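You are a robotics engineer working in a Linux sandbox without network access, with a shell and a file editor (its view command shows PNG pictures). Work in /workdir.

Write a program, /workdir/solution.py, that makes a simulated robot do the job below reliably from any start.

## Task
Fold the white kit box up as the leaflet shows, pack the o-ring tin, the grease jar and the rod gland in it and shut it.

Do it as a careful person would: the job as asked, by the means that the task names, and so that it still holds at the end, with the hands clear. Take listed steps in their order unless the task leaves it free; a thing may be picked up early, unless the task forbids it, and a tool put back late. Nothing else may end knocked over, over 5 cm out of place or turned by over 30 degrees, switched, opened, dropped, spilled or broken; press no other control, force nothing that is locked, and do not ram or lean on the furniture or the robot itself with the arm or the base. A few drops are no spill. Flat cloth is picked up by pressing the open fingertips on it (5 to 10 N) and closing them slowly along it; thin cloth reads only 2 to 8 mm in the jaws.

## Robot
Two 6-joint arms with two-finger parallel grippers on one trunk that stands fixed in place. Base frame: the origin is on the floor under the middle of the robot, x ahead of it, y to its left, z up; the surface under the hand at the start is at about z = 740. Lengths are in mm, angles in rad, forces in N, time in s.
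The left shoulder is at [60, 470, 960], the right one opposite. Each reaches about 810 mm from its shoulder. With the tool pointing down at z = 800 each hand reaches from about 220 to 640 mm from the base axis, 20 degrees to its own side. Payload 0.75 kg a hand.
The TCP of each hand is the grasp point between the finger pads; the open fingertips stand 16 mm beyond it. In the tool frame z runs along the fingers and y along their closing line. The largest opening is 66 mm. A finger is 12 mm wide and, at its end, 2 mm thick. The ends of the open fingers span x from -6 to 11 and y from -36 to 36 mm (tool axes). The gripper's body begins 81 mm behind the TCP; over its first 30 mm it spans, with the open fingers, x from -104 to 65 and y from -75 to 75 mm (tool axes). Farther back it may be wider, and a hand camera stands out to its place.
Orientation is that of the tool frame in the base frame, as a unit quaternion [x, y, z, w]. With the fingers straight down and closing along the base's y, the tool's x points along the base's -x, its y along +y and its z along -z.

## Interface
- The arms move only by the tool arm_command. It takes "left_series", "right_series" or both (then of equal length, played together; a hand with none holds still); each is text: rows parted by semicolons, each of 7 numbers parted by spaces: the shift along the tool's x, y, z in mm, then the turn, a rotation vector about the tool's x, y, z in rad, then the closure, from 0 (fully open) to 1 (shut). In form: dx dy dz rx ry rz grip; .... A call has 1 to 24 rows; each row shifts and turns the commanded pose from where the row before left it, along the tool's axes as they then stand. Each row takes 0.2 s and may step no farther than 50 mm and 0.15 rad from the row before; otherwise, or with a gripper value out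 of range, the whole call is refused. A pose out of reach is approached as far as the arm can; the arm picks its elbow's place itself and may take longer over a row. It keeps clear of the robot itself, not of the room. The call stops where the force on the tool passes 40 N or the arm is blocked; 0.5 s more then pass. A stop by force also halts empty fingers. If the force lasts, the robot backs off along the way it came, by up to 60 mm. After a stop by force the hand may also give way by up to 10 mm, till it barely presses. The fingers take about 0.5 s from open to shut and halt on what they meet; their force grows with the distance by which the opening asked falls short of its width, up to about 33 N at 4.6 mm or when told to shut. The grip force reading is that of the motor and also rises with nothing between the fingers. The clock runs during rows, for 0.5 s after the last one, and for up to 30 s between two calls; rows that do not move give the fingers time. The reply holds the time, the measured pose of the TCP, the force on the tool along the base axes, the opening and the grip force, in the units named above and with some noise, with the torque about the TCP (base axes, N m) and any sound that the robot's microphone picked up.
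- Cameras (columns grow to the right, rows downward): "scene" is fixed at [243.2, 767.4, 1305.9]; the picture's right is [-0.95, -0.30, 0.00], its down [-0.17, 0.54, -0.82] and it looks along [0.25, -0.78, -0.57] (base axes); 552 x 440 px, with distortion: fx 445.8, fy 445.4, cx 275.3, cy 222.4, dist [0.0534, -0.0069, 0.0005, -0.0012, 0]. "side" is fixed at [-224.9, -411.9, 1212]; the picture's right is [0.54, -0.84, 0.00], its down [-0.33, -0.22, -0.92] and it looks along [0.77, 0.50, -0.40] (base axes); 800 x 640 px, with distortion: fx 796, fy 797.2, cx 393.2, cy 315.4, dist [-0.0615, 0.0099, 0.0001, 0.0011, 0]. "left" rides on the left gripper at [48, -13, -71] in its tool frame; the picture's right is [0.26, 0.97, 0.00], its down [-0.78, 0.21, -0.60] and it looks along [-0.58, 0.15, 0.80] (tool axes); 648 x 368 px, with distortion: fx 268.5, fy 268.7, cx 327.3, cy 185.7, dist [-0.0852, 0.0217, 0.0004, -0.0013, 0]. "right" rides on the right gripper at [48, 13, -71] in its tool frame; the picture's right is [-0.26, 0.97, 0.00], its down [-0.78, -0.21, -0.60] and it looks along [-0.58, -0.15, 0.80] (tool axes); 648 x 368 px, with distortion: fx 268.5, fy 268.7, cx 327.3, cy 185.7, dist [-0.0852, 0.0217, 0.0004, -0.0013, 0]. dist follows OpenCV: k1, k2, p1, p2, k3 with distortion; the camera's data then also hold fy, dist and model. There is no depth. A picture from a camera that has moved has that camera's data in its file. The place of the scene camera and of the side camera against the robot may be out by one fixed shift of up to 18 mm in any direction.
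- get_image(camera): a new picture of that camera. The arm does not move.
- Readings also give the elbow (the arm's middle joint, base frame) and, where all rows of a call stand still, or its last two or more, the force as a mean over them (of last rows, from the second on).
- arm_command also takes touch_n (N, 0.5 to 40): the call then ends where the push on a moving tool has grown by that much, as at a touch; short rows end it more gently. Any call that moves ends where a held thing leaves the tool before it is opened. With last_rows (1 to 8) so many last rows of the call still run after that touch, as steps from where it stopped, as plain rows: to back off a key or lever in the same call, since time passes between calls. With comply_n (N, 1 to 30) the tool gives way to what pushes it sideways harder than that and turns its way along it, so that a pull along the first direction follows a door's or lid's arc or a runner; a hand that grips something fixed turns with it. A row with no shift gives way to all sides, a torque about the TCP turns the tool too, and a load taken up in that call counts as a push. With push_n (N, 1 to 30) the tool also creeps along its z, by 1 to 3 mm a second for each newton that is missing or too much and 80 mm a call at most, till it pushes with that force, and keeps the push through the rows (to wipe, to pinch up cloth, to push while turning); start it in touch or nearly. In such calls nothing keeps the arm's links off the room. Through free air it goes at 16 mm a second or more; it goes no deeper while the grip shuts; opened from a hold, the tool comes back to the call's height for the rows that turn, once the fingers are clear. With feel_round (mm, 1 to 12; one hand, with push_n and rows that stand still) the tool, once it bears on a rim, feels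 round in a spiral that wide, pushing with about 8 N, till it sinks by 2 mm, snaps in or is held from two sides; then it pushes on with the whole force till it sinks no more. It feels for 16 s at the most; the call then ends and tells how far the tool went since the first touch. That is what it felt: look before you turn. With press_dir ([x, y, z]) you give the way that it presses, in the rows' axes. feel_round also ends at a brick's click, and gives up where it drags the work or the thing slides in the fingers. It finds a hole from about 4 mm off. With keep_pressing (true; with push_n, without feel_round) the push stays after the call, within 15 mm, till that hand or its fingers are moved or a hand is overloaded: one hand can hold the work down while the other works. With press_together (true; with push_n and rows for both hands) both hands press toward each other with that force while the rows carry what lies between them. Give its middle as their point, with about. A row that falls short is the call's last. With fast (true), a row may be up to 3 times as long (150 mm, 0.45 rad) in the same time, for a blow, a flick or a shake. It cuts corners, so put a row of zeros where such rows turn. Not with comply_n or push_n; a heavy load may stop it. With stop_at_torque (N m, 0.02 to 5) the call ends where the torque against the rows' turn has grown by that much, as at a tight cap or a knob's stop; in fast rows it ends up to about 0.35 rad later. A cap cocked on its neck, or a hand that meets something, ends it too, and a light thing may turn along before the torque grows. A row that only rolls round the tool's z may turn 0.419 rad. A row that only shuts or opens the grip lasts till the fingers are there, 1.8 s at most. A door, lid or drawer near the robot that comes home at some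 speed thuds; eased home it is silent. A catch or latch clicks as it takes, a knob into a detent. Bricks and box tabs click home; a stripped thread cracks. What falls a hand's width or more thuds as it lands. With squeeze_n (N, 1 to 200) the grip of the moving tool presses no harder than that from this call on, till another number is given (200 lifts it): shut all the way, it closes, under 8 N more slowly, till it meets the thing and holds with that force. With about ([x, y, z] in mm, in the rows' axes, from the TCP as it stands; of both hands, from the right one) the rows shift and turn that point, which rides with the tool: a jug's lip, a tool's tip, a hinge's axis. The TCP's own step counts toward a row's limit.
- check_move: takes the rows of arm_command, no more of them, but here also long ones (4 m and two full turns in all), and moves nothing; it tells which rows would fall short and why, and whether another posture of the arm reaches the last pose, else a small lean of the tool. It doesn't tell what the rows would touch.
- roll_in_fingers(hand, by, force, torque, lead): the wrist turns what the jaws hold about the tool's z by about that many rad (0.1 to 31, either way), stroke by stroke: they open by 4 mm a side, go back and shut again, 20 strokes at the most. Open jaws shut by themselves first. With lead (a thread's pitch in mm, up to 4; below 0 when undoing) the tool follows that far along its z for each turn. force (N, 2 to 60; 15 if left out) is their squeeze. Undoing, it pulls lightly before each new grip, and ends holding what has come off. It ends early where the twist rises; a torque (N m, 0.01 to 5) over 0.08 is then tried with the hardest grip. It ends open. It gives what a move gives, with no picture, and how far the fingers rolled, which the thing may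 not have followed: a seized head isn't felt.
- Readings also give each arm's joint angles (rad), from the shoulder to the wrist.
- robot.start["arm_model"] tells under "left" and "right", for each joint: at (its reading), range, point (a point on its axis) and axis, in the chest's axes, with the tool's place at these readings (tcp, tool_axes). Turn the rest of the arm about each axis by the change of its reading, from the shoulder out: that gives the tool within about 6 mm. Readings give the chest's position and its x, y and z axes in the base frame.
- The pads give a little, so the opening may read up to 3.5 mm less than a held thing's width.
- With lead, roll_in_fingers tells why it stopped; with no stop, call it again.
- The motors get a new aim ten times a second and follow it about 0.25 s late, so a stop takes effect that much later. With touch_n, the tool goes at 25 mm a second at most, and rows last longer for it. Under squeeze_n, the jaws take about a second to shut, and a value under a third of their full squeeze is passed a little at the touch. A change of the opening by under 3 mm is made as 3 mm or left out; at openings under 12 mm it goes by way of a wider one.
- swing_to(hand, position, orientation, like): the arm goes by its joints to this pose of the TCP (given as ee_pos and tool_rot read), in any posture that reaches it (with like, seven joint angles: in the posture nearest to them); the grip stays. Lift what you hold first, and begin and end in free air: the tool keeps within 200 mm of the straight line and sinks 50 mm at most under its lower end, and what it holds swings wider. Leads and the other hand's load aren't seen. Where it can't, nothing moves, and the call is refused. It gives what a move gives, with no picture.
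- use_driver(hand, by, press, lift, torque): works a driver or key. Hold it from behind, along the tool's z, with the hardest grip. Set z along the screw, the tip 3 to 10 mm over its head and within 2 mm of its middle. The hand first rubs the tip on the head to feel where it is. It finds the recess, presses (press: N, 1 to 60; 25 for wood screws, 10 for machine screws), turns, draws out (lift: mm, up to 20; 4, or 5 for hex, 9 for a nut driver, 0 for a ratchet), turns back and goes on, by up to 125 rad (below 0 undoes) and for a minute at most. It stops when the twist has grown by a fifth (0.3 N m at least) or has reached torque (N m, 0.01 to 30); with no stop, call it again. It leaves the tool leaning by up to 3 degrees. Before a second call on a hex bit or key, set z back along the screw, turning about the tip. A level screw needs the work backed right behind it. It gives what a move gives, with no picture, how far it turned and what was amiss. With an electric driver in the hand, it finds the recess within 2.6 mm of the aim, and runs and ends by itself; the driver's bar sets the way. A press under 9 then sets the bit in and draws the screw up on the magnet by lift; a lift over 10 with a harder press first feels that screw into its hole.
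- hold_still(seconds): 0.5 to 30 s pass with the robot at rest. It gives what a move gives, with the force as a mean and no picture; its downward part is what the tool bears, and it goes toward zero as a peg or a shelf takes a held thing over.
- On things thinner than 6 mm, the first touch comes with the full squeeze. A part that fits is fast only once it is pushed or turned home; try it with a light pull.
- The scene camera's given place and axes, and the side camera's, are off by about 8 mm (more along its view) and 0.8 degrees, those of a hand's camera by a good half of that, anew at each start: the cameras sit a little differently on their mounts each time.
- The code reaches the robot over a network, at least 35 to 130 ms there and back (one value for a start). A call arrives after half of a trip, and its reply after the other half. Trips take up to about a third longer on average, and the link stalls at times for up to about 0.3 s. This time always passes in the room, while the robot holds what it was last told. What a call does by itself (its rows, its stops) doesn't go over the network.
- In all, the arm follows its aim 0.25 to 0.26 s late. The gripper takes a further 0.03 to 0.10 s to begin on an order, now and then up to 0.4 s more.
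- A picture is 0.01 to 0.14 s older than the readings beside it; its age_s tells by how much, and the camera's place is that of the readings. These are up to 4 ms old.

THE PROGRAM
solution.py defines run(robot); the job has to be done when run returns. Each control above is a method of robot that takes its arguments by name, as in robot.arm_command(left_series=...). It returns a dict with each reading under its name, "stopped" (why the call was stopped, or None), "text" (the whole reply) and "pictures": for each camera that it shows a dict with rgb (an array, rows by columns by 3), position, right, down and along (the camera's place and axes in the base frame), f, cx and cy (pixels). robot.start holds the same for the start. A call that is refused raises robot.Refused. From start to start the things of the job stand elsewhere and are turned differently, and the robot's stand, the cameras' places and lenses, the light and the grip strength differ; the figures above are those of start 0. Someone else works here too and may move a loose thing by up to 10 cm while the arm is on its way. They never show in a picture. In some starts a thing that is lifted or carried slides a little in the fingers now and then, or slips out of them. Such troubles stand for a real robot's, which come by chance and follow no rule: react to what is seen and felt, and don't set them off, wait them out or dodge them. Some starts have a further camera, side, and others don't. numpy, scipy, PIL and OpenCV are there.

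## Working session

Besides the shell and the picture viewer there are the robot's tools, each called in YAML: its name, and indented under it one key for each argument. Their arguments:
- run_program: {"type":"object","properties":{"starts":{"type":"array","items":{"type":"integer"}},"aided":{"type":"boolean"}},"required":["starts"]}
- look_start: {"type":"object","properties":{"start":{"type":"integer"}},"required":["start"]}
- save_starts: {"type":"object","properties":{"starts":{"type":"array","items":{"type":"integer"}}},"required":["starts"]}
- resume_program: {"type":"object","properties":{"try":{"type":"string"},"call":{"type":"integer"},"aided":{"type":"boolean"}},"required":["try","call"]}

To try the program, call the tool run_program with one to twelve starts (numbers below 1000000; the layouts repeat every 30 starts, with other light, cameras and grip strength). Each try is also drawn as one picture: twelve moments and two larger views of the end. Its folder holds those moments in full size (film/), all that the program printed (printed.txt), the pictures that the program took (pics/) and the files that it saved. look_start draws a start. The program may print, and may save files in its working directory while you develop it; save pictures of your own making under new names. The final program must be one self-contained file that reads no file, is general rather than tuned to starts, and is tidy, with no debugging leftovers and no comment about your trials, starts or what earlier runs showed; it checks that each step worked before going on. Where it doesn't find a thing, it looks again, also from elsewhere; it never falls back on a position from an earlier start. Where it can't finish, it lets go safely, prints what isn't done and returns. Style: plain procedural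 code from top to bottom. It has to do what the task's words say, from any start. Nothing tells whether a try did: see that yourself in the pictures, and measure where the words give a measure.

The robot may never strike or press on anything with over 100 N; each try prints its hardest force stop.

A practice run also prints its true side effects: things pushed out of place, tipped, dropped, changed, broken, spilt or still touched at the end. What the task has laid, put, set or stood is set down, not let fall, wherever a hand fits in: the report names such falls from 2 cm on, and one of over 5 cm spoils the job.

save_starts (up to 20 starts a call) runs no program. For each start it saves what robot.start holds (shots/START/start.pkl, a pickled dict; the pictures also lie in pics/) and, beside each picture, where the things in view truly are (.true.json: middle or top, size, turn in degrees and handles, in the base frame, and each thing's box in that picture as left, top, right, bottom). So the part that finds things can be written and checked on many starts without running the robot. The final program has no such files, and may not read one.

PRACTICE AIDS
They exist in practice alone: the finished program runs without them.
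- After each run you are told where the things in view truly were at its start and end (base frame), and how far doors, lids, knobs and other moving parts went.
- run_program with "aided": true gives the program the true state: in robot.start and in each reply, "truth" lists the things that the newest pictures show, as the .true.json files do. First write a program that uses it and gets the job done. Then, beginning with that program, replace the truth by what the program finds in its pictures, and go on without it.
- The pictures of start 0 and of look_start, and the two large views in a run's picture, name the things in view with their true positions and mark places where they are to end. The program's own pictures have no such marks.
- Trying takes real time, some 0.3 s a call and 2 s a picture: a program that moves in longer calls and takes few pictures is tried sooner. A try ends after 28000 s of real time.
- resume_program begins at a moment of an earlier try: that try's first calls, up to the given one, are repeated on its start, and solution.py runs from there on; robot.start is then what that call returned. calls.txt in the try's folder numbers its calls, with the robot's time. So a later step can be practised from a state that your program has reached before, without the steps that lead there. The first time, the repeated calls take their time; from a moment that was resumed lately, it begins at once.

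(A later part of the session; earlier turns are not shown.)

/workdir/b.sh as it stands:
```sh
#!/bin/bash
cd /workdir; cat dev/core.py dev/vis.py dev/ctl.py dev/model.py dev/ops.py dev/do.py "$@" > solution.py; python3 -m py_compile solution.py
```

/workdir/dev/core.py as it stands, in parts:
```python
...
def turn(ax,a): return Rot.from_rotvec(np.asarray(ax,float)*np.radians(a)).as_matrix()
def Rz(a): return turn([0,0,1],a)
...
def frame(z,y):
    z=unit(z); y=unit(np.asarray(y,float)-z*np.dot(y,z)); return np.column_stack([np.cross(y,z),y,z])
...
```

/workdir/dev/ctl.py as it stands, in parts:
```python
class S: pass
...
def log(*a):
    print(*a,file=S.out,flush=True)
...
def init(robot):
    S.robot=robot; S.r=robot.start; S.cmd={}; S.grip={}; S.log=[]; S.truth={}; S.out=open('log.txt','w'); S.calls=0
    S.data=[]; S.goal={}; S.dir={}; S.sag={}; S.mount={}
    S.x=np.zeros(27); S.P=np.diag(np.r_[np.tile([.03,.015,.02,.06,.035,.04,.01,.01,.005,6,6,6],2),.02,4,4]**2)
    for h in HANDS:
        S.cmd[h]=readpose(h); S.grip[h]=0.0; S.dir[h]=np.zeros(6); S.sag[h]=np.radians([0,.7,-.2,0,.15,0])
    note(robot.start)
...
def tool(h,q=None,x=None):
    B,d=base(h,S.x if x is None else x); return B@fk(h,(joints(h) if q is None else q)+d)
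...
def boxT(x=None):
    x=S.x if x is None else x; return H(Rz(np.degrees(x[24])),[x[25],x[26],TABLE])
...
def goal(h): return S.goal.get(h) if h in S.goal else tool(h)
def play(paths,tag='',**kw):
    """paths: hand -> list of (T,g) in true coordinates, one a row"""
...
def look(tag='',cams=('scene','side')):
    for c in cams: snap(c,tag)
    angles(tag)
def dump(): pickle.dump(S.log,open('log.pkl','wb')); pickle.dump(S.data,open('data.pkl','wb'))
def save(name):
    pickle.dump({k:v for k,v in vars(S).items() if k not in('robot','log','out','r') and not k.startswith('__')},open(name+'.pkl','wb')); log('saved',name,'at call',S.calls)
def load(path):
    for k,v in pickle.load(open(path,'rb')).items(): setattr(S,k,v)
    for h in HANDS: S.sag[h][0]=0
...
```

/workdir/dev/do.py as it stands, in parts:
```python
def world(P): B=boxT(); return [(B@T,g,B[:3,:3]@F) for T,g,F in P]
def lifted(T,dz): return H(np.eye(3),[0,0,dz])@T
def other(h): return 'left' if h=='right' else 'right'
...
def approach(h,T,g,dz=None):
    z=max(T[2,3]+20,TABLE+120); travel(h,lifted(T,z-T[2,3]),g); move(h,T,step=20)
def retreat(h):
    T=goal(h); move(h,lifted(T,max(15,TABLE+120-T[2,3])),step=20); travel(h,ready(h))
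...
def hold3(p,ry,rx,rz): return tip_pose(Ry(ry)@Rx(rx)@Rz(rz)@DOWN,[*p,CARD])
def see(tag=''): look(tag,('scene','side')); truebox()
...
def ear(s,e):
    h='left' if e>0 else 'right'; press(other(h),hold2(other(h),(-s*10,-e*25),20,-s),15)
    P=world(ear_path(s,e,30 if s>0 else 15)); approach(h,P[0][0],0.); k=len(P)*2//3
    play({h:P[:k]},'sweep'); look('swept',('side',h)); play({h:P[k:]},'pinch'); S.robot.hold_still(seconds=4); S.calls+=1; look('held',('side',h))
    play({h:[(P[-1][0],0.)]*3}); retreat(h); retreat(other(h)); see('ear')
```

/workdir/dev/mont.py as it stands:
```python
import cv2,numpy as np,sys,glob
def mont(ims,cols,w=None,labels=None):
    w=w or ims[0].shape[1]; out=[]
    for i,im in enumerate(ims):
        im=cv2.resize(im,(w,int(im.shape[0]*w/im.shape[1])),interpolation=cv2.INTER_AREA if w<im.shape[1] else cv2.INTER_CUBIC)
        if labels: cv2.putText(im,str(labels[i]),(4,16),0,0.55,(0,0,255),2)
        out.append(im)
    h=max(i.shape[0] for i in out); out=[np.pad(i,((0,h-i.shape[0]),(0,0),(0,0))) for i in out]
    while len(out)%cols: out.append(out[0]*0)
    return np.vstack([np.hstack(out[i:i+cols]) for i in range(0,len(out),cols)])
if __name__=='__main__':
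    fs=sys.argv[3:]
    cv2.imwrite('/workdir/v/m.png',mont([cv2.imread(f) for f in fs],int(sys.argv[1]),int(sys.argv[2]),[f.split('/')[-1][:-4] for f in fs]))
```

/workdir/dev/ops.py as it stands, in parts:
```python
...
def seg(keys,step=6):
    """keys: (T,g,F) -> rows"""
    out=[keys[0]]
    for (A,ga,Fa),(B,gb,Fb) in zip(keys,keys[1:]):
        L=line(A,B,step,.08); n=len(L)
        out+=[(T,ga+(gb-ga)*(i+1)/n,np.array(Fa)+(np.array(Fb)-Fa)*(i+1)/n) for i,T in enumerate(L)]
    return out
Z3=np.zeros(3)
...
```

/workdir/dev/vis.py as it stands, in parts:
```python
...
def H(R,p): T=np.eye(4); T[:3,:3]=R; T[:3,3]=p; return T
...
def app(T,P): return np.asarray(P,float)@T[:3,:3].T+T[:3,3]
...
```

```bash
cd /workdir; cut -c1-220 runs/013_start26/log.txt | sed -n 1,110p; ls runs/013_start26/pics runs/013_start26/film
```

```text
   [] #35 [388.0, 42.0, 741.0] -6.0 0 {}
#36  r t=74.4 box [   1.7 -111.5  121.4] err [0.2 1.2 1.4] dq [ 0.1  0.1 -0.5 -0.2  0.4  0. ] F [-13.1, -16.0, -0.7] op 0.0 d 520
#37  r t=76.0 box [   1.2 -112.9   28.7] err [-0.3 -0.2 -0.1] dq [ 0.1  0.  -0.1 -0.2  0.2  0.1] F [3.4, 5.0, 5.0] op 0.0 d 510
#38 press r t=77.9 box [   2.1 -113.4   18.7] err [ 0.6 -0.7 -0. ] dq [-0.   0.  -0.  -0.2  0.1  0. ] F [9.0, 10.0, 18.0] op 0.0 d 510
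#39  l t=80.8 box [  1.4 148.2 119. ] err [-0.9 -0.3 -1. ] dq [ 0.1  0.   0.2  0.  -0.2  0.2] F [-11.5, 9.6, 1.7] op 0.0 d 454
#40  l t=82.4 box [  2.4 145.8  29.9] err [ 0.  -2.6  1.1] dq [ 0.2 -0.1 -0.1  0.2 -0.1 -0.1] F [2.6, -2.7, 4.5] op 0.0 d 442
#41 press l t=84.3 box [  1.6 146.4  17.9] err [-0.8 -2.1 -0.8] dq [ 0.2  0.1 -0.1  0.2 -0.2 -0.1] F [3.2, -2.8, 15.6] op 0.0 d 442
#42 drag r t=85.8 box [  -9.4 -113.8   19.1] err [ 5.3 -1.9  0.4] dq [-0.4  0.2 -0.4 -0.6  0.3  0. ] F [13.8, 15.2, 3.6] op 0.0 d 502
#42 drag l t=85.8 box [-39.4 148.7  17.3] err [ 2.2  1.1 -1.4] dq [-0.4  0.3 -0.3  0.1 -0.1 -0.1] F [13.5, -8.2, -0.6] op 0.0 d 406
#43  l t=87.6 box [-43.1 147.3 119.4] err [-1.5 -0.3 -0.6] dq [ 0.2 -0.   0.2 -0.1  0.   0.3] F [-0.2, 1.5, -7.7] op 0.0 d 420
#44  l t=89.9 box [-74.6 239.9 202.6] err [-0.9 -1.7  2.6] dq [ 0.3 -0.5  0.   0.  -0.   0.5] F [11.3, -7.8, 0.2] op 0.0 d 346
#45  r t=91.7 box [ -15.5 -113.1  113.9] err [-0.8 -1.2 -6.1] dq [ 0.1  0.9 -0.4 -0.3  0.5  0.1] F [-1.7, -2.7, -8.6] op 0.0 d 512
#46  r t=94.6 box [ -17.5 -306.5  202.5] err [-1.4 -1.1  2.5] dq [ 0.1 -0.7  0.4 -0.1  0.   0.1] F [11.9, 9.3, 1.6] op 0.0 d 361
   [placed] #48 [369.0, 43.0, 742.0] -3.0 0 {}
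#49  r t=97.6 box [-34.9  -0.4 117.5] err [ 0.1 -2.1 -2.5] dq [ 0.1  0.1 -0.  -1.5  0.4  1.1] F [-8.3, -15.0, 3.4] op 0.0 d 474
#50  r t=99.2 box [-35.   -0.6  25.4] err [-0.  -2.3 -4. ] dq [ 0.   0.3 -0.  -2.3  0.2  2.2] F [-8.2, -11.9, 7.6] op 0.0 d 471
#51 press r t=101.2 box [-34.3   2.5  19. ] err [ 0.7  0.8 -0.4] dq [ 0.   0.2 -0.3 -1.   0.1  1.3] F [0.9, 3.7, 25.2] op 0.0 d 471
#52  l t=104.7 box [124.5  48.3 114.5] err [-1.3  0.7 -5.5] dq [ 0.1  0.5 -0.1 -0.4  0.2  0.4] F [-17.9, 8.7, 1.6] op 66.0 d 528
#53  l t=106.3 box [124.2  48.6  27.7] err [-1.7  1.  -4.7] dq [-0.   0.7 -0.5 -0.5  0.7  0.7] F [-15.8, 8.6, 5.9] op 66.0 d 525
#54 pick l t=111.8 box [132.5  46.6  32.1] err [-1.7 -1.1 -4.2] dq [ 0.2  0.5 -0.3 -0.1  0.1  0.3] F [-19.4, 8.6, 4.3] op 66.0 d 549
   [picked] #56 [368.0, 46.0, 741.0] -2.0 0 {'right side': 8.1}
#57 fold l t=117.5 box [44.7 48.7 55.6] err [ 1.9  1.  -1.7] dq [-0.1  0.1  0.  -0.  -0.5 -0.7] F [-4.4, 7.1, 8.6] op 66.0 d 484
   [held] #60 [367.0, 47.0, 741.0] -1.0 0 {'right side': 138.9, 'right back ear': -8.7, 'right front ear': -8.7}
#61  l t=126.0 box [86.  48.1 93.3] err [-0.8  0.4 -5.1] dq [ 0.   0.5  0.2  0.1 -0.3 -0.2] F [16.6, -8.4, -5.3] op 66.0 d 486
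#62  l t=127.0 box [ 85.2  48.3 113.6] err [-1.7  0.7 -6.4] dq [ 0.   0.6  0.1 -0.   0.1  0.1] F [-1.5, 1.4, -7.7] op 66.0 d 488
#63  l t=130.1 box [-35.9 240.9 202.6] err [ 0.5 -2.   2.6] dq [ 0.2 -0.2 -0.2  0.2 -0.  -0.2] F [11.6, -5.8, -1.4] op 66.0 d 346
#64  r t=132.2 box [-34.6  -3.  112. ] err [-0.8 -2.3 -8. ] dq [ 0.1  0.5  0.6 -0.3 -0.8  0.1] F [-0.9, -1.0, -7.7] op 0.0 d 474
#65  r t=135.0 box [ -15.5 -305.6  202.9] err [1.8 1.2 2.9] dq [-0.2 -0.1 -0.5  0.3  0.1 -0.5] F [11.1, 9.9, -0.4] op 0.0 d 361
   [creased] #67 [367.0, 44.0, 742.0] -1.0 0 {'right side': 138.9}
#68  r t=138.0 box [  -1.4 -117.1  117.6] err [-1.4 -2.1 -2.4] dq [ 0.  -0.   0.5 -0.2 -0.1  0.2] F [-10.0, -13.1, 0.8] op 0.0 d 477
#69  r t=139.6 box [   0.2 -114.3   29.7] err [ 0.2  0.7 -0.1] dq [ 0.1  0.1 -0.3 -0.4  0.2  0.4] F [3.2, 4.6, 4.8] op 0.0 d 467
#70 press r t=141.5 box [   1.2 -114.3   20. ] err [1.2 0.8 0.1] dq [ 0.   0.1 -0.3 -0.3  0.1  0.5] F [3.9, 2.5, 14.5] op 0.0 d 467
#71  l t=143.7 box [  1.4 148.2 118.5] err [-0.7  0.1 -1.5] dq [ 0.1  0.1  0.2 -0.2 -0.2  0.3] F [-9.6, 9.6, 0.5] op 0.0 d 427
#72  l t=145.4 box [  1.7 146.8  29.1] err [-0.4 -1.4  0.3] dq [ 0.2  0.1 -0.2 -0.1  0.2  0. ] F [3.1, -3.7, 4.5] op 0.0 d 414
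#73 press l t=147.2 box [  1.9 146.6  18.1] err [-0.2 -1.6 -0.7] dq [ 0.2  0.2 -0.2 -0.1 -0.   0. ] F [6.0, -4.4, 15.7] op 0.0 d 414
#74 drag r t=149.5 box [  61.4 -111.    19.3] err [-8.6  1.8 -0.6] dq [ 0.6 -0.2  0.5  0.6  0.6  0. ] F [-18.9, -14.0, 18.5] op 0.0 d 513
#74 drag l t=149.5 box [ 60.5 149.2  17.7] err [-7.1 -1.3 -1.1] dq [ 0.6 -0.2  0.7  0.2  0.2 -0.3] F [-17.6, 9.5, 18.1] op 0.0 d 464
#75  l t=151.4 box [ 66.8 150.1 116.6] err [-0.8 -0.4 -3.4] dq [ 0.   0.5 -0.2  0.1  0.2 -0.1] F [-1.9, 0.8, -6.9] op 0.0 d 476
#76  l t=154.1 box [-31.8 244.5 201.4] err [-0.5 -1.   1.4] dq [ 0.1 -0.3  0.   0.3 -0.1 -0. ] F [10.9, -7.8, 1.7] op 0.0 d 346
#77  r t=156.1 box [  69.5 -114.6  112.7] err [-0.4 -1.8 -7.3] dq [-0.1  0.9 -0.3  0.1  0.4 -0. ] F [-2.3, -2.4, -8.3] op 0.0 d 522
#78  r t=159.3 box [ -20.8 -301.8  202.4] err [0.9 2.6 2.4] dq [ 0.1 -0.1 -0.3  0.4 -0.1 -0.3] F [11.9, 9.6, 1.4] op 0.0 d 361
   [placed] #80 [428.0, 46.0, 742.0] -1.0 0 {'wall top': 0.7, 'right side': 138.9}
#81  l t=164.3 box [ 31.2  20.7 116.8] err [-0.6 -0.8 -3.2] dq [ 0.1  0.5 -0.4 -0.3  0.3  0.3] F [-11.6, 9.8, 2.8] op 0.0 d 471
#82  l t=166.0 box [29.3 21.3 26.3] err [-2.6 -0.2 -0.6] dq [ 0.2 -0.1  0.3 -0.3  0.   0.5] F [-9.5, 7.2, 5.6] op 0.0 d 468
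#83 press l t=167.9 box [31.3 19.4 16.2] err [-0.5 -2.1 -0.7] dq [ 0.3  0.1  0.1  0.7 -0.6 -0.2] F [8.8, -7.5, 25.6] op 0.0 d 468
#84  r t=170.6 box [-126.5  -24.5  115.3] err [-0.5 -1.7 -4.7] dq [ 0.1  0.5 -0.2 -0.6  0.5  0.4] F [-7.9, -16.4, 1.9] op 66.0 d 489
#85  r t=172.2 box [-125.8  -22.9   31.3] err [ 0.2  0.  -1.4] dq [ 0.1  0.3 -0.3 -0.5  0.2  0.4] F [1.6, 4.1, 4.4] op 66.0 d 482
#86 pick r t=177.7 box [-131.9  -21.8   36.6] err [ 2.7  1.1 -0. ] dq [-0.1  0.5 -1.  -0.4  1.   0.3] F [3.0, 5.0, 6.0] op 66.0 d 468
   [picked] #88 [429.0, 45.0, 741.0] -1.0 0 {'wall top': 0.7, 'right side': 80.7}
#89 fold r t=183.3 box [-37.5 -29.   50.9] err [ 5.8 -6.1 -6.8] dq [-0.6  0.7 -0.2 -0.7  0.4  0.5] F [3.8, 4.0, 4.9] op 66.0 d 496
   [held] #92 [434.0, 49.0, 741.0] 0.0 0 {'front wall': 0.6, 'right side': 80.6}
#93  r t=191.8 box [-87.3 -24.5  89.7] err [-0.2 -1.6 -9. ] dq [ 0.   1.  -0.2 -0.5  0.2  0.2] F [-1.9, -2.1, -8.6] op 66.0 d 504
#94  r t=192.9 box [-87.8 -24.7 112.2] err [-0.8 -1.8 -7.8] dq [ 0.1  0.7  0.  -0.3  0.1  0.3] F [-1.9, -2.1, -9.5] op 66.0 d 507
#95  r t=195.8 box [ -83.1 -303.6  202.8] err [0.6 2.9 2.8] dq [ 0.3 -0.2 -0.3  0.1 -0.2  0.3] F [12.5, 9.7, -1.4] op 66.0 d 361
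#96  l t=197.8 box [ 27.6  21.2 114.3] err [-3.2 -1.3 -5.7] dq [ 0.3  0.5  0.1  0.  -0.1  0.1] F [-1.9, 2.3, -7.7] op 0.0 d 471
#97  l t=202.5 box [-94.3 243.1 201.4] err [-1.  -0.3  1.4] dq [-0.1 -0.4  0.2  0.4 -0.  -0.2] F [11.2, -7.9, -0.9] op 0.0 d 346
   [creased] #99 [430.0, 51.0, 741.0] -1.0 0 {'right side': 80.6}
saved sides at call 99
#100  l t=206.1 box [ 12.8  29.6 117.7] err [ 0.  -0.9 -2.3] dq [ 0.2  0.2  0.  -0.2 -0.4  0.4] F [-13.7, 12.3, 0.2] op 0.0 d 505
#101  l t=207.8 box [11.2 28.6 28.2] err [-1.6 -1.9 -0.4] dq [ 0.3  0.1 -0.1 -0.1 -0.   0.2] F [4.5, -2.6, 4.7] op 0.0 d 497
#102 press l t=209.6 box [10.6 29.1 17.7] err [-2.2 -1.4 -0.8] dq [ 0.3  0.   0.2  0.  -0.2  0. ] F [13.7, -11.3, 22.3] op 0.0 d 497
#103  r t=211.9 box [-167.9 -127.1  118.1] err [-0.4 -2.4 -1.9] dq [ 0.1 -0.   0.4 -0.6 -0.   0.6] F [-5.5, -12.3, 2.2] op 66.0 d 410
#104  r t=213.0 box [-167.6 -123.1   92.6] err [-0.1  1.6  0.1] dq [ 0.2  0.2 -0.5 -0.3  0.3  0.4] F [1.8, 4.7, 6.5] op 66.0 d 405
#105 sweep r t=217.3 box [-102.3 -102.8   44.7] err [ 1.7 -2.1 -0.8] dq [-0.2  0.1 -0.  -0.3  0.2  0.2] F [-10.0, -13.3, 2.1] op 66.0 d 454
   [swept] #107 [430.0, 51.0, 741.0] -1.0 0 {'right side': 80.6}
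#108 pinch r t=220.0 box [-88.3 -52.   44.8] err [ 0.7 -1.2 -0.7] dq [-0.1  0.   0.1 -0.3  0.   0.2] F [-10.6, -17.0, 3.4] op 33.3 d 504
   [held] #111 [430.0, 51.0, 741.0] 0.0 0 {'right side': 80.6}
#112  r t=227.3 box [-88.6 -50.6  45. ] err [ 0.4  0.2 -0.6] dq [ 0.   0.3 -0.4 -0.4  0.4  0.3] F [-1.6, -2.7, -0.2] op 66.0 d 504
#113  r t=228.8 box [-90.2 -50.9 114. ] err [-1.2 -0.2 -6. ] dq [ 0.1  0.8 -0.3  0.   0.3 -0. ] F [-1.7, -2.5, -8.0] op 66.0 d 512
#114  r t=231.7 box [ -84.6 -311.3  202. ] err [-0.   1.2  2. ] dq [-0.2 -0.3  0.   0.7 -0.2 -0.8] F [11.8, 8.9, -0.3] op 66.0 d 361
#115  l t=233.8 box [ 11.2  30.4 111.5] err [-1.6 -0.1 -8.5] dq [ 0.2  1.  -0.1 -0.1  0.   0. ] F [-1.5, 1.5, -8.5] op 0.0 d 505
#116  l t=236.9 box [-95.2 237.8 201.3] err [-1.   0.4  1.3] dq [-0.1 -0.4  0.2  0.2  0.1 -0.3] F [11.2, -7.5, -0.5] op 0.0 d 346
   [ear] #118 [426.0, 55.0, 742.0] -1.0 0 {'right side': 80.6}
#119  r t=240.8 box [ 12.8 -30.3 118.2] err [-0.   0.2 -1.8] dq [-0.1  0.9 -1.5  0.2  1.3 -0.2] F [-19.3, -22.7, -0.9] op 0.0 d 575
#120  r t=242.5 box [ 13.9 -29.5  27.5] err [ 1.1  1.  -1. ] dq [ 0.   0.8 -1.4 -0.3  0.9  0.3] F [3.2, 2.8, 4.2] op 0.0 d 569
#121 press r t=244.4 box [ 13.6 -29.2  17.3] err [ 0.8  1.3 -1.2] dq [ 0.   0.4 -0.5  0.1 -0.1 -0. ] F [19.8, 20.7, 22.2] op 0.0 d 569
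#122  l t=246.7 box [-165.8  124.7  120.4] err [ 1.7 -0.1  0.4] dq [-0.   0.2 -0.4 -0.5  0.3  0.1] F [2.8, -2.1, 5.6] op 66.0 d 322
#123  l t=247.7 box [-166.7  123.7   93.6] err [ 0.8 -1.   1.1] dq [ 0.1 -0.  -0.2 -0.2  0.1 -0.1] F [2.1, -1.8, 4.7] op 66.0 d 315
#124 sweep l t=252.0 box [-104.9  101.7   45.6] err [-0.9  0.9  0.1] dq [ 0.1 -0.2  0.2 -0.5 -0.   0.6] F [-9.0, 8.8, 3.1] op 66.0 d 369
   [swept] #126 [426.0, 55.0, 741.0] -1.0 0 {'right side': 80.5}
#127 pinch l t=254.8 box [-90.2  52.   45.7] err [-1.2  1.2  0.2] dq [ 0.1 -0.3  0.4 -0.1 -0.2  0.2] F [-9.5, 10.8, 2.5] op 33.0 d 415
   [held] #130 [426.0, 55.0, 741.0] -1.0 0 {'right side': 80.5}
#131  l t=261.7 box [-89.8  51.7  45.5] err [-0.8  1.  -0. ] dq [ 0.1 -0.2  0.3 -0.2 -0.1  0.2] F [-0.7, 0.4, -0.1] op 66.0 d 415
#132  l t=263.1 box [-90.4  51.7 116. ] err [-1.4  0.9 -4. ] dq [ 0.2  0.3  0.3 -0.3 -0.3  0.2] F [-0.1, 2.0, -8.8] op 66.0 d 426
#133  l t=265.5 box [-89.7 234.2 200.5] err [0.4 0.8 0.5] dq [-0.3 -0.2  0.2  0.4 -0.2 -0.6] F [11.0, -7.7, -0.3] op 66.0 d 346
#134  r t=267.6 box [ 11.3 -32.3 108.9] err [ -1.5  -1.8 -11.1] dq [ 0.   1.1 -0.3 -0.2  0.4 -0. ] F [-2.4, -3.3, -7.7] op 0.0 d 575
#135  r t=271.2 box [ -81.4 -314.3  201.5] err [-0.9  2.1  1.5] dq [ 0.2 -0.5  0.4  0.4 -0.7 -0.1] F [11.5, 9.2, 1.6] op 0.0 d 361
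   [ear] #137 [424.0, 51.0, 741.0] -1.0 0 {'right side': 80.5}
saved near at call 137
runs/013_start26/film:
00_67s.png
01_82s.png
02_95s.png
03_112s.png
04_123s.png
05_144s.png
06_159s.png
07_178s.png
08_202s.png
09_229s.png
10_252s.png
11_272s.png

runs/013_start26/pics:
045_scene.json
045_scene.png
046_side.json
046_side.png
062_scene.json
062_scene.png
063_side.json
063_side.png
072_scene.json
072_scene.png
073_side.json
073_side.png
077_side.json
077_side.png
078_left.json
078_left.png
085_scene.json
085_scene.png
086_side.json
086_side.png
100_scene.json
100_scene.png
101_side.json
101_side.png
110_scene.json
110_scene.png
111_side.json
111_side.png
115_side.json
115_side.png
116_right.json
116_right.png
123_scene.json
123_scene.png
124_side.json
124_side.png
132_side.json
132_side.png
133_right.json
133_right.png
136_side.json
136_side.png
137_right.json
137_right.png
144_scene.json
144_scene.png
145_side.json
145_side.png
153_side.json
153_side.png
154_left.json
154_left.png
157_side.json
157_side.png
158_left.json
158_left.png
165_scene.json
165_scene.png
166_side.json
166_side.png
```

View /workdir/runs/013_start26/film.png

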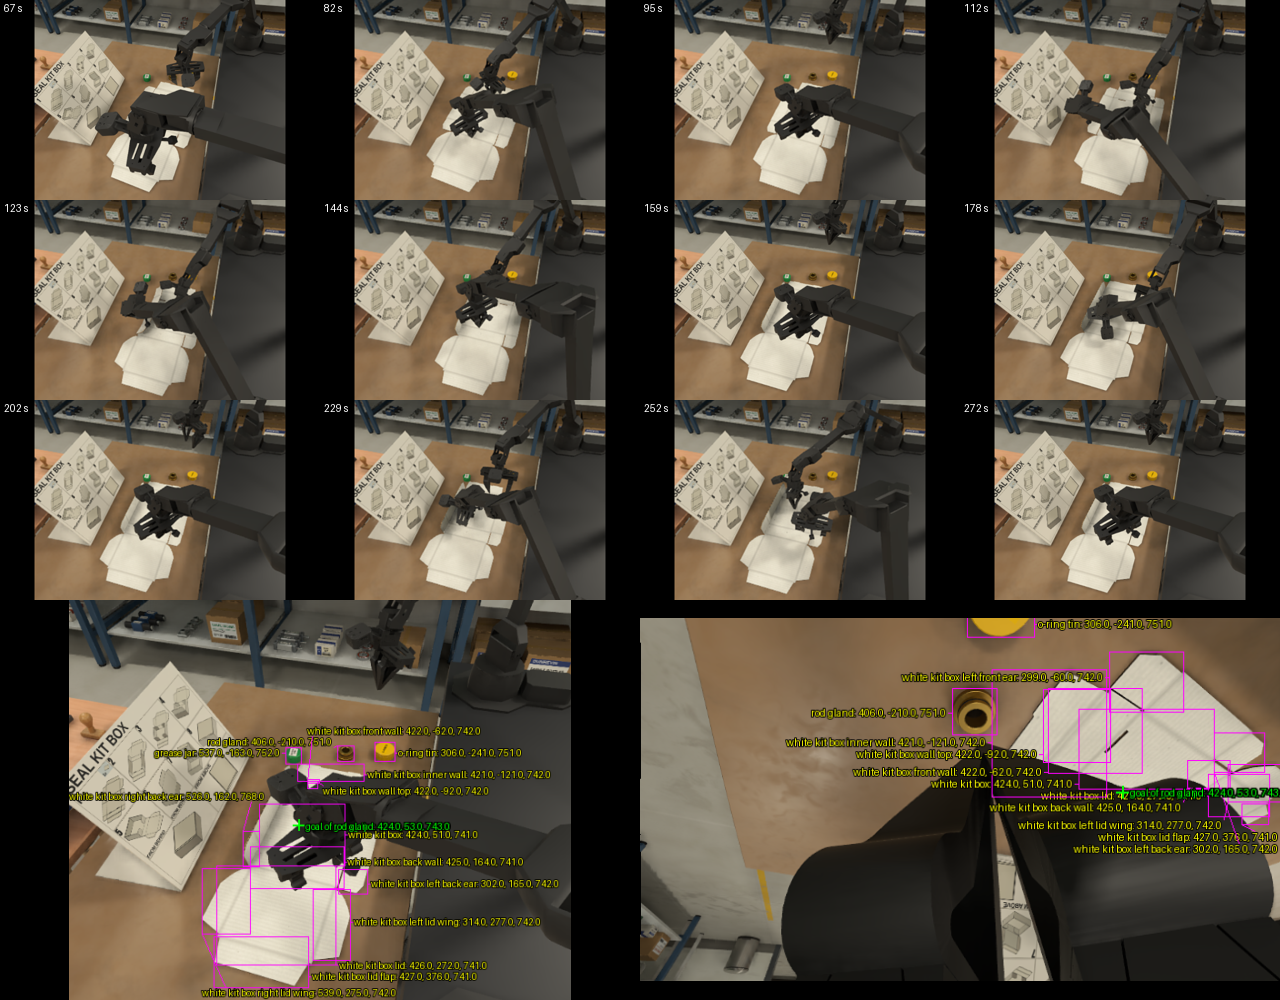

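```bash
cd /workdir; python3 dev/mont.py 2 700 runs/013_start26/pics/111_side.png runs/013_start26/pics/110_scene.png runs/013_start26/pics/115_side.png runs/013_start26/pics/116_right.png; cat runs/013_start26/calls.txt | sed -n 80,95p | cut -c1-200
```

```text
80 159.6 s get_image
81 164.3 s arm_command
82 166.0 s arm_command
83 167.9 s arm_command
84 170.6 s arm_command
85 172.2 s arm_command
86 177.7 s arm_command
87 177.8 s get_image
88 178.0 s get_image
89 183.3 s arm_command
90 189.0 s hold_still
91 189.2 s get_image
92 189.3 s get_image
93 191.8 s arm_command
94 192.9 s arm_command
95 195.8 s arm_command
```

View /workdir/v/m.png

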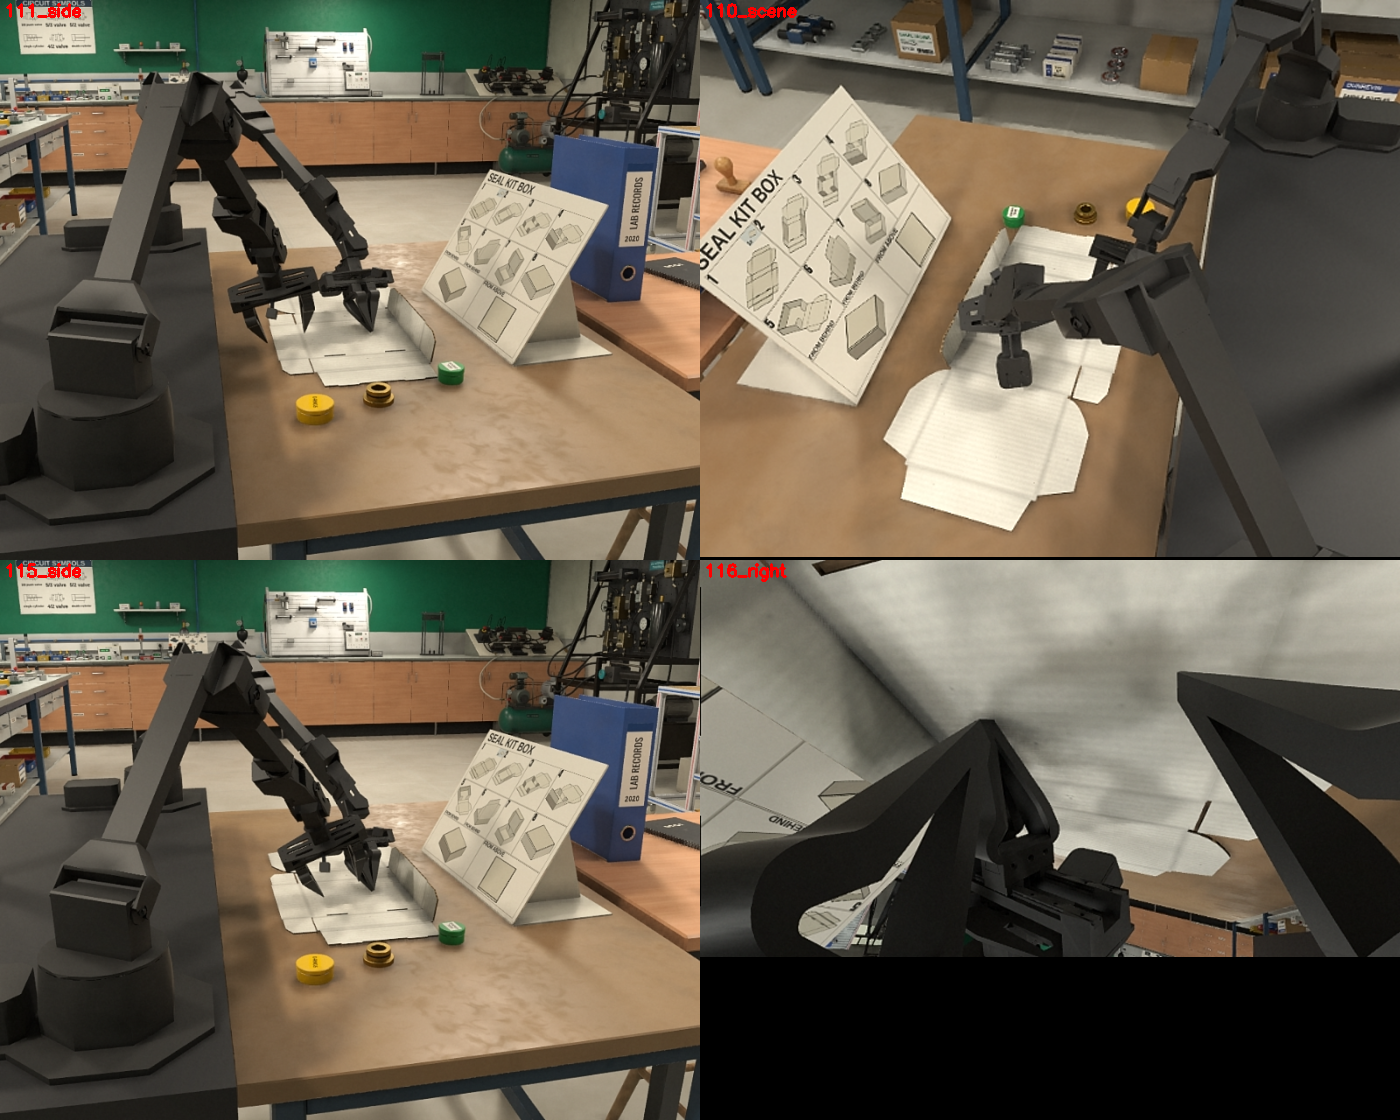

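```bash
cd /workdir; cat dev/hull.py dev/aud.py dev/opt.py dev/mont.py; python3 - <<'E'
import pickle
d=pickle.load(open('runs/013_start26/log.pkl','rb'))
for t in d[-1]['truth']: print(t)
E
```

```text
from scipy.spatial import cKDTree, ConvexHull
BODY=[((-32,32),(-75,75),(-92,-81)),((-108,-55),(-25,25),(-138,-92)),((-60,-25),(-18,18),(-135,-110)),((28,65),(-22,22),(-92,-66)),((-28,28),(-32,32),(-225,-92))]
def corners(b): return np.array([[x,y,z] for x in b[0] for y in b[1] for z in b[2]],float)
def fingerhull(op,s): return np.array([(x,s*(op/2+yy),z) for x,yy,z in[(-2.1,0,16),(7.7,0,16),(7.7,2,16),(-2.1,2,16),(-27,6,-50),(23,6,-50),(23,28,-50),(-27,28,-50),(-22,5,-81),(20,5,-81),(20,28,-81),(-22,28,-81)]])
def surf(V,st=7):
    out=[]
    for t in ConvexHull(V).simplices:
        a,b,c=V[t]; n=int(max(np.linalg.norm(a-b),np.linalg.norm(a-c),np.linalg.norm(c-b))/st)+1
        out+=[a+(b-a)*i/n+(c-a)*j/n for i in range(n+1) for j in range(n+1-i)]
    P=np.array(out); return P[np.unique(np.round(P/4),axis=0,return_index=True)[1]]
BP=np.vstack([surf(corners(b)) for b in BODY]); FP={s:surf(fingerhull(0,s),4) for s in(1,-1)}
def handpts(T,g,fingers=True): return app(T,np.vstack([BP]+[(FP[s]+[0,s*33*(1-g),0])[FP[s][:,2]<(99 if fingers else -45)] for s in(1,-1)]))
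def boxpts(B,ang,skip=()):
    F=panel_frames(ang); out=[]
    for n,(_,_,_,P) in PANELS.items():
        if n in skip: continue
        G=np.stack(np.meshgrid(np.arange(P[:,0].min(),P[:,0].max()+.1,3),np.arange(P[:,1].min(),P[:,1].max()+.1,3)),-1).reshape(-1,2)
        G=G[[cv2.pointPolygonTest(P.astype(np.float32),tuple(map(float,g)),False)>=0 for g in G]]
        out.append(app(B@F[n],np.c_[G,np.full(len(G),1.35)]))
    return np.vstack(out)
def plate(P): return np.linalg.norm(np.maximum(np.c_[P[:,0]-180,np.maximum(P[:,2]-833,783-P[:,2])],0),axis=1).min()
def leaflet(P): return ((600+(P[:,2]-740)*0.6-P[:,0])*0.86).min()
def audit(name,B,h,path,other=None,ang=None,skip=()):
    Q=[];D=[];pl=lf=tb=oh=bx=999
    K=cKDTree(handpts(B@other[0],other[1])) if other else None; KB=cKDTree(boxpts(B,ang,skip)) if ang is not None else None
    for T,g,*F in path:
        q,d=ik(h,B@T); Q.append(q*57.3);D.append(d); P=handpts(B@T,g); Pb=handpts(B@T,g,False)
        pl=min(pl,plate(P)); lf=min(lf,leaflet(P)); tb=min(tb,Pb[:,2].min()-740)
        if K: oh=min(oh,K.query(P)[0].min())
        if KB: bx=min(bx,KB.query(P)[0].min())
    Q=np.array(Q)
    print('%-18s %s d %3d q2 %3d q5 %3d..%3d q4 %4d q6 %4d..%4d | plate %3d leaf %3d table %3d hand %3d box %3d'%(name,h[0],max(D),Q[:,1].max(),Q[:,4].min(),Q[:,4].max(),abs(Q[:,3]).max(),Q[:,5].min(),Q[:,5].max(),pl,lf,tb,oh,bx))
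import sys
for f in('core','vis','ctl','model','hull','ops'): exec(open(f'dev/{f}.py').read())
N=H(np.eye(3),[360,20,740]); F=H(np.eye(3),[435,20,740])
def flapop(name,B,h,f,w,Th,end=138,ang={},skip=('base',)):
    o='left' if h=='right' else 'right'; P=f.fold(w,end,5)
    audit(name,B,h,f.pick(w)+P+f.leave(w,P[-1]),(Th,1)); audit('  hold',B,o,[(Th,1)],None,ang,skip)
flapop('far side',N,'left',Flap((96.5,40),(1,0),(0,-1),38),53,hold2('right',(-35,0),20,-1))
flapop('far side',N,'left',Flap((96.5,40),(1,0),(0,-1),38),53,hold_pose('right',N,(-40,20),25))
flapop('near side',F,'right',Flap((-96.5,-20),(-1,0),(0,1),20),53,hold2('left',(35,10),20,1),ang={'right side':80})
flapop('near side',F,'left',Flap((-96.5,10),(-1,0),(0,-1),20),53,hold2('right',(35,-20),30,1),ang={'right side':80})
A={'right side':80,'left side':80}
for s in(1,-1):
  for e in(1,-1):
    h,o=('left','right') if e>0 else('right','left'); Th=hold2(o,(-s*10,-e*25),20,-s); B=N if s>0 else F
    n=('right' if s>0 else 'left')
    audit('ear %d %d'%(s,e),B,h,ear_path(s,e,30 if s>0 else 15),(Th,1),A,(n+' back ear',n+' front ear',n+' side')); audit('  hold',B,o,[(Th,1)],None,A|{k:80 for k in PANELS if 'ear' in k},('base',))
import sys
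for f in('core','vis','ctl','model','hull','ops'): exec(open(f'dev/{f}.py').read())
def best_hold(name,B,h,path,ang,xs,ys,skip=('base',),dmax=535,n=2500):
    o='left' if h=='right' else 'right'
    K=cKDTree(np.vstack([handpts(B@T,g)[::3] for T,g,*F in path[::3]+path[-1:]])); KB=cKDTree(boxpts(B,ang,skip))
    rng=np.random.default_rng(0); lo=np.array([xs[0],ys[0],-45,-45,-180]); hi=np.array([xs[1],ys[1],45,45,180])
    def f(v):
        T=B@tip_pose(Ry(v[2])@Rx(v[3])@Rz(v[4])@DOWN,[v[0],v[1],CARD]); q,d=ik(o,T)
        if d>dmax or abs(q[5])>2.75 or abs(q[3])>1.6 or q[4]<.2: return -99,None
        P=handpts(T,1)[::3]; c=[K.query(P,distance_upper_bound=100)[0].min(),plate(P),leaflet(P),KB.query(P,distance_upper_bound=60)[0].min()+15,handpts(T,1,False)[::3,2].min()-740+15]
        return min(c)-.02*np.hypot(v[2],v[3]),(np.round(c),round(d),np.round(q*57.3))
    b=(-100,None,None)
    for i in range(n):
        v=rng.uniform(lo,hi) if i<n//2 else np.clip(b[1]+rng.normal(size=5)*(hi-lo)*.04,lo,hi); s,info=f(v)
        if s>b[0]: b=(s,v,info)
    print(name,np.round(b[1]),b[2])
if __name__=='__main__':
    N=H(np.eye(3),[360,20,740]); F=H(np.eye(3),[435,20,740])
    def flapop(name,B,h,f,w,xs,ys,ang={}):
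        P=f.fold(w,138,5); P=f.pick(w)+P+f.leave(w,P[-1]); audit(name,B,h,P); best_hold(name,B,h,P,ang,xs,ys)
    flapop('far',N,'left',Flap((96.5,40),(1,0),(0,-1),38),53,(-35,-34),(10,11))
    flapop('near r',F,'right',Flap((-96.5,-20),(-1,0),(0,1),20),53,(35,36),(10,11),{'right side':80})
    flapop('near r',F,'right',Flap((-96.5,20),(-1,0),(0,1),35),53,(35,36),(50,51),{'right side':80})
    flapop('near l',F,'left',Flap((-96.5,-20),(-1,0),(0,-1),35),53,(35,36),(-51,-50),{'right side':80})
import cv2,numpy as np,sys,glob
def mont(ims,cols,w=None,labels=None):
    w=w or ims[0].shape[1]; out=[]
    for i,im in enumerate(ims):
        im=cv2.resize(im,(w,int(im.shape[0]*w/im.shape[1])),interpolation=cv2.INTER_AREA if w<im.shape[1] else cv2.INTER_CUBIC)
        if labels: cv2.putText(im,str(labels[i]),(4,16),0,0.55,(0,0,255),2)
        out.append(im)
    h=max(i.shape[0] for i in out); out=[np.pad(i,((0,h-i.shape[0]),(0,0),(0,0))) for i in out]
    while len(out)%cols: out.append(out[0]*0)
    return np.vstack([np.hstack(out[i:i+cols]) for i in range(0,len(out),cols)])
if __name__=='__main__':
    fs=sys.argv[3:]
    cv2.imwrite('/workdir/v/m.png',mont([cv2.imread(f) for f in fs],int(sys.argv[1]),int(sys.argv[2]),[f.split('/')[-1][:-4] for f in fs]))
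{'name': 'white kit box', 'centre': [424.0, 51.0, 741.0], 'size': [193.0, 173.0, 3.0], 'yaw': -1.0, 'tilt': 0, 'foot_top_z': [740.0, 743.0]}
{'name': 'o-ring tin', 'centre': [306.0, -241.0, 751.0], 'size': [53.0, 53.0, 23.0], 'yaw': -98.0, 'tilt': 0, 'foot_top_z': [740.0, 763.0]}
{'name': 'white kit box inside', 'top': [424.0, 53.0, 743.0], 'size': [166.0, 136.0], 'yaw': -1.0}
{'name': 'grease jar', 'centre': [537.0, -163.0, 752.0], 'size': [41.0, 41.0, 24.0], 'yaw': 98.0, 'tilt': 0, 'foot_top_z': [740.0, 764.0]}
{'name': 'rod gland', 'centre': [406.0, -210.0, 751.0], 'size': [45.0, 45.0, 22.0], 'yaw': -26.0, 'tilt': 0, 'foot_top_z': [740.0, 762.0]}
{'name': 'white kit box left lid wing', 'centre': [314.0, 277.0, 742.0], 'handles': [[297.0, 290.0, 742.0]], 'moves': 'turns', 'axis': [0.01, 1.0, 0.0], 'pivot': [334.0, 274.0, 741.0], 'now': 0.3, 'shut_open': [90.0, 0.0]}
{'name': 'white kit box lid', 'centre': [426.0, 272.0, 741.0], 'moves': 'turns', 'axis': [1.0, -0.01, 0.0], 'pivot': [425.0, 191.0, 741.0], 'now': -0.0, 'shut_open': [90.0, 0.0]}
{'name': 'white kit box lid flap', 'centre': [427.0, 376.0, 741.0], 'handles': [[428.0, 391.0, 741.0]], 'moves': 'turns', 'axis': [1.0, -0.01, 0.0], 'pivot': [427.0, 354.0, 741.0], 'now': 0.0, 'shut_open': [90.0, 0.0]}
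{'name': 'white kit box left back ear', 'centre': [302.0, 165.0, 742.0], 'handles': [[313.0, 188.0, 742.0]], 'moves': 'turns', 'axis': [1.0, -0.01, 0.0], 'pivot': [301.0, 136.0, 742.0], 'now': 0.1, 'shut_open': [90.0, 0.0]}
{'name': 'white kit box back wall', 'centre': [425.0, 164.0, 741.0], 'moves': 'turns', 'axis': [1.0, -0.01, 0.0], 'pivot': [425.0, 138.0, 741.0], 'now': -0.0, 'shut_open': [90.0, 0.0]}
{'name': 'white kit box inner wall', 'centre': [421.0, -121.0, 742.0], 'handles': [[421.0, -140.0, 742.0]], 'moves': 'turns', 'axis': [-1.0, 0.01, 0.0], 'pivot': [422.0, -95.0, 742.0], 'now': -0.1, 'shut_open': [90.0, 0.0]}
{'name': 'white kit box wall top', 'centre': [422.0, -92.0, 742.0], 'moves': 'turns', 'axis': [-1.0, 0.01, 0.0], 'pivot': [422.0, -88.0, 742.0], 'now': 0.4, 'shut_open': [90.0, 0.0]}
{'name': 'white kit box right lid wing', 'centre': [539.0, 275.0, 742.0], 'handles': [[555.0, 287.0, 742.0]], 'moves': 'turns', 'axis': [-0.01, -1.0, 0.0], 'pivot': [518.0, 271.0, 741.0], 'now': 0.5, 'shut_open': [90.0, 0.0]}
{'name': 'white kit box left front ear', 'centre': [299.0, -60.0, 742.0], 'handles': [[309.0, -83.0, 742.0]], 'moves': 'turns', 'axis': [-1.0, 0.01, 0.0], 'pivot': [299.0, -31.0, 742.0], 'now': 0.0, 'shut_open': [90.0, 0.0]}
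{'name': 'white kit box right back ear', 'centre': [526.0, 162.0, 768.0], 'handles': [[526.0, 185.0, 763.0]], 'moves': 'turns', 'axis': [0.16, 0.0, 0.99], 'pivot': [526.0, 133.0, 768.0], 'now': -0.5, 'shut_open': [90.0, 0.0]}
{'name': 'white kit box front wall', 'centre': [422.0, -62.0, 742.0], 'moves': 'turns', 'axis': [-1.0, 0.01, 0.0], 'pivot': [423.0, -35.0, 741.0], 'now': 0.0, 'shut_open': [90.0, 0.0]}
```

```bash
cd /workdir; cat > dev/do2.py <<'E'
def offset(h,p=(2.8,0,16)): return boxT()[:3,:3].T@(app(tool(h),p)-app(goal(h),p))
def act(h,P,tag='',brace=0.):
    """rows in the box frame; the other hand keeps pressing and leans against the push"""
    P=world(P); paths={h:P}
    if brace: o=other(h); paths[o]=[(goal(o),S.grip[o],-S.press*UP-brace*F*[1,1,0]) for _,_,F in P]
    return play(paths,tag)
def press(h,Tb,f=20):
    T=boxT()@Tb; approach(h,lifted(T,10),1.); S.press=f
    play({h:[(lifted(T,z),1.,Z3) for z in(6,3,0)]+[(T,1.,-f*k*UP) for k in(.2,.5,1)]},'press')
class Flap:
    def __init__(s,hinge,out,ahead,tilt,w,skew=4):
        s.o=np.array([*hinge,0.]); s.n=np.array([*out,0.]); s.a=np.array([*ahead,0.]); s.tilt=tilt; s.w=w
        s.side=np.sign(np.cross(UP,s.a)@s.n); s.skew=skew
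    def ori(s,lean):
        return Rz(s.skew*s.side)@turn(np.cross(UP,s.n),lean)@turn(np.cross(s.a,UP),s.tilt)@frame(-UP,np.cross(UP,s.a))
    def at(s,r,z,lean,F=Z3,op=66):
        R=s.ori(lean); c=np.array([[x,s.side*op/2,16.07] for x in(-2.1,7.7)])@R.T
        return H(R,s.o+s.n*r+UP*z-c[c[:,2].argmin()]),1-op/66,F
    def polar(s,r,t,lean,along=0,across=0,z0=0,op=66):
        t=np.radians(t); u=s.n*np.cos(t)+UP*np.sin(t); v=-s.n*np.sin(t)+UP*np.cos(t)
        return s.at(r*np.cos(t),z0+r*np.sin(t),lean,-along*u+across*v,op)
def pick(h,f,top=40,push=8,lift=2):
    w=f.w; L=6; approach(h,boxT()@f.at(w+9,12,L)[0],0.)
    act(h,[f.at(w+9,z,L) for z in(8,4,1,0)]+[f.at(w+9,0,L,-k*UP) for k in(3,6)],'down')
    act(h,[f.at(w+x,0,L,-6*UP-3*f.n) for x in(7,4,2,0)]+[f.at(w,0,L,-5*UP-k*f.n) for k in(7,10,10)],'edge',.4)
    e=offset(h); w+=e@f.n; z=e[2]; log('   edge at',e@f.n,z)
    P=[f.polar(w,0,L,push,k,z) for k in(-3,-1)]+[f.polar(w,t,L,push,lift*min(1,t/15),z) for t in(1,3,6,10,15,20,25,30,35,top)]
    act(h,P+seg([P[-1],f.at(w+14,w*np.sin(np.radians(top)),L),f.at(w+14,12,12)],10)[1:],'pick',.6)
def fold(h,f,end=138,force=5,op=30):
    w=f.w; r=w*.72
    k=[f.at(w+14,12,12),f.at(w+10,1,12),f.at(w-2,1,12),f.at(w*.75,w*.28,12,-3*f.n),f.at(w*.4,w*.5,12,-3*f.n,(op+66)/2)]
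    k+=[f.polar(r,t,12+max(0,t-90)*.2,0,force*t/end,2.7,op) for t in np.linspace(90,end,4)]
    act(h,seg(k),'fold',.6); S.robot.hold_still(seconds=5); S.calls+=1; look('held',('side',h))
    act(h,seg([k[-1],f.at(0,w*.8,15,Z3,op),f.at(18,w*.8,10,Z3,op+10),f.at(18,w+25,5,Z3,op+10)],12),'leave',.6)
def crease(h,f,Th,end=138,force=5,**k):
    press(other(h),Th); pick(h,f,**k); see('picked'); fold(h,f,end,force); retreat(h); retreat(other(h)); see('creased')
def ready(h): return H(ori(-40 if h=='left' else 40,10),[300,400 if h=='left' else -300,960])
E
cat > dev/e10.py <<'E'
def run(robot):
    init(robot)
    try:
        load('/workdir/runs/013_start26/sides.pkl'); see()
        crease('right',Flap((-96.5,-20),(-1,0),(0,1),20,53),hold3((35,10),-10,-36,115)); save('sides')
        ear(-1,-1); save('near')
    finally: dump()
E
sed -i 's#dev/do.py "$@"#dev/do.py dev/do2.py "$@"#' b.sh; ./b.sh dev/e10.py
python3 - <<'E'
for f in('core','vis','ctl','model','ops','do','do2'): exec(open(f'/workdir/dev/{f}.py').read())
for f in (Flap((-96.5,-20),(-1,0),(0,1),20,53),Flap((96.5,40),(1,0),(0,-1),38,53)):
    T=f.at(53,0,6)[0]; print(app(T,[[x,f.side*33,16.07] for x in(-2.1,7.7)]),app(T,[[x,-f.side*33,16.07] for x in(-2.1,7.7)]))
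E
```

```text
[[-150.5  -10.8    3.3]
 [-149.5  -20.     0. ]] [[-85.   -6.3  10.2]
 [-84.  -15.4   6.9]]
[[150.7  32.3   6. ]
 [149.5  40.    0. ]] [[85.2 27.8 12.9]
 [84.  35.4  6.9]]
```

resume_program:
  try: "013_start26"
  call: 99
  aided: true

```text
start 26: the program ran to its end; ended at 286 s after 42 calls; force stops 1, the hardest at 40 N; side effects: none; picture: runs/014_start26/film.png
truly, at the start (base frame, mm): white kit box middle [388.0, 42.0, 741.0], turned -6.0 degrees; o-ring tin middle [306.0, -241.0, 751.0], turned -98.0 degrees; white kit box inside top [388.0, 44.0, 743.0], turned -6.0 degrees; grease jar middle [536.0, -163.0, 752.0], turned 99.0 degrees; rod gland middle [406.0, -210.0, 751.0], turned -26.0 degrees; white kit box left side middle [265.0, 54.0, 741.0], turned to 0.0 degrees (shut 90.0, open 0.0); white kit box back wall middle [399.0, 155.0, 741.0], turned to -0.0 degrees (shut 90.0, open 0.0); white kit box front wall middle [377.0, -70.0, 741.0], turned to -0.0 degrees (shut 90.0, open 0.0); white kit box left back ear middle [276.0, 166.0, 741.0], turned to 0.0 degrees (shut 90.0, open 0.0); white kit box left front ear middle [255.0, -58.0, 741.0], turned to -0.0 degrees (shut 90.0, open 0.0); white kit box wall top middle [374.0, -100.0, 741.0], turned to -0.0 degrees (shut 90.0, open 0.0); white kit box right side middle [511.0, 30.0, 741.0], turned to 0.0 degrees (shut 90.0, open 0.0); white kit box inner wall middle [371.0, -129.0, 741.0], turned to -0.0 degrees (shut 90.0, open 0.0); white kit box right back ear middle [521.0, 142.0, 741.0], turned to 0.0 degrees (shut 90.0, open 0.0); white kit box right front ear middle [499.0, -82.0, 741.0], turned to -0.0 degrees (shut 90.0, open 0.0);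 white kit box lid middle [410.0, 263.0, 741.0], turned to 0.0 degrees (shut 90.0, open 0.0)
truly, at the end (base frame, mm): white kit box middle [433.0, 58.0, 741.0], turned 0.0 degrees; o-ring tin middle [306.0, -241.0, 751.0], turned -98.0 degrees; white kit box inside top [433.0, 60.0, 743.0], turned 0.0 degrees; grease jar middle [537.0, -163.0, 752.0], turned 98.0 degrees; rod gland middle [406.0, -210.0, 751.0], turned -26.0 degrees; white kit box left lid wing middle [320.0, 283.0, 742.0], turned to 0.3 degrees (shut 90.0, open 0.0); white kit box lid flap middle [432.0, 383.0, 741.0], turned to 0.0 degrees (shut 90.0, open 0.0); white kit box lid middle [432.0, 280.0, 742.0], turned to -0.0 degrees (shut 90.0, open 0.0); white kit box inner wall middle [433.0, -114.0, 742.0], turned to -0.2 degrees (shut 90.0, open 0.0); white kit box left back ear middle [310.0, 170.0, 742.0], turned to 0.1 degrees (shut 90.0, open 0.0); white kit box left front ear middle [310.0, -55.0, 742.0], turned to 0.0 degrees (shut 90.0, open 0.0); white kit box wall top middle [433.0, -85.0, 742.0], turned to 0.1 degrees (shut 90.0, open 0.0); white kit box back wall middle [433.0, 172.0, 742.0], turned to 0.0 degrees (shut 90.0, open 0.0); white kit box right lid wing middle [545.0, 283.0, 742.0], turned to 0.5 degrees (shut 90.0, open 0.0); white kit box front wall middle [433.0, -55.0, 742.0], turned to 0.2 degrees (shut 90.0, open 0.0); white kit box right back ear middle [534.0, 171.0, 768.0], turned to -0.4 degrees (shut 90.0, open 0.0)
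truly, parts that move: white kit box left side turns from 90 (shut) to 0 (open) degrees: 0 at the start, 0 to 1.9 on the way, 1.9 at the end; white kit box back wall turns from 90 (shut) to 0 (open) degrees: -0 at the start, -0.1 to 0.2 on the way, 0 at the end; white kit box front wall turns from 90 (shut) to 0 (open) degrees: -0 at the start, -0 to 0.6 on the way, 0.2 at the end; white kit box left back ear turns from 90 (shut) to 0 (open) degrees: 0 at the start, 0 to 0.2 on the way, 0.1 at the end; white kit box left front ear turns from 90 (shut) to 0 (open) degrees: -0 at the start, -0 to 0.1 on the way, 0 at the end; white kit box wall top turns from 90 (shut) to 0 (open) degrees: -0 at the start, -0 to 0.7 on the way, 0.1 at the end; white kit box right side turns from 90 (shut) to 0 (open) degrees: 0 at the start, 0 to 138.9 on the way, 80.3 at the end; white kit box inner wall turns from 90 (shut) to 0 (open) degrees: -0 at the start, -0.2 to -0 on the way, -0.2 at the end
```

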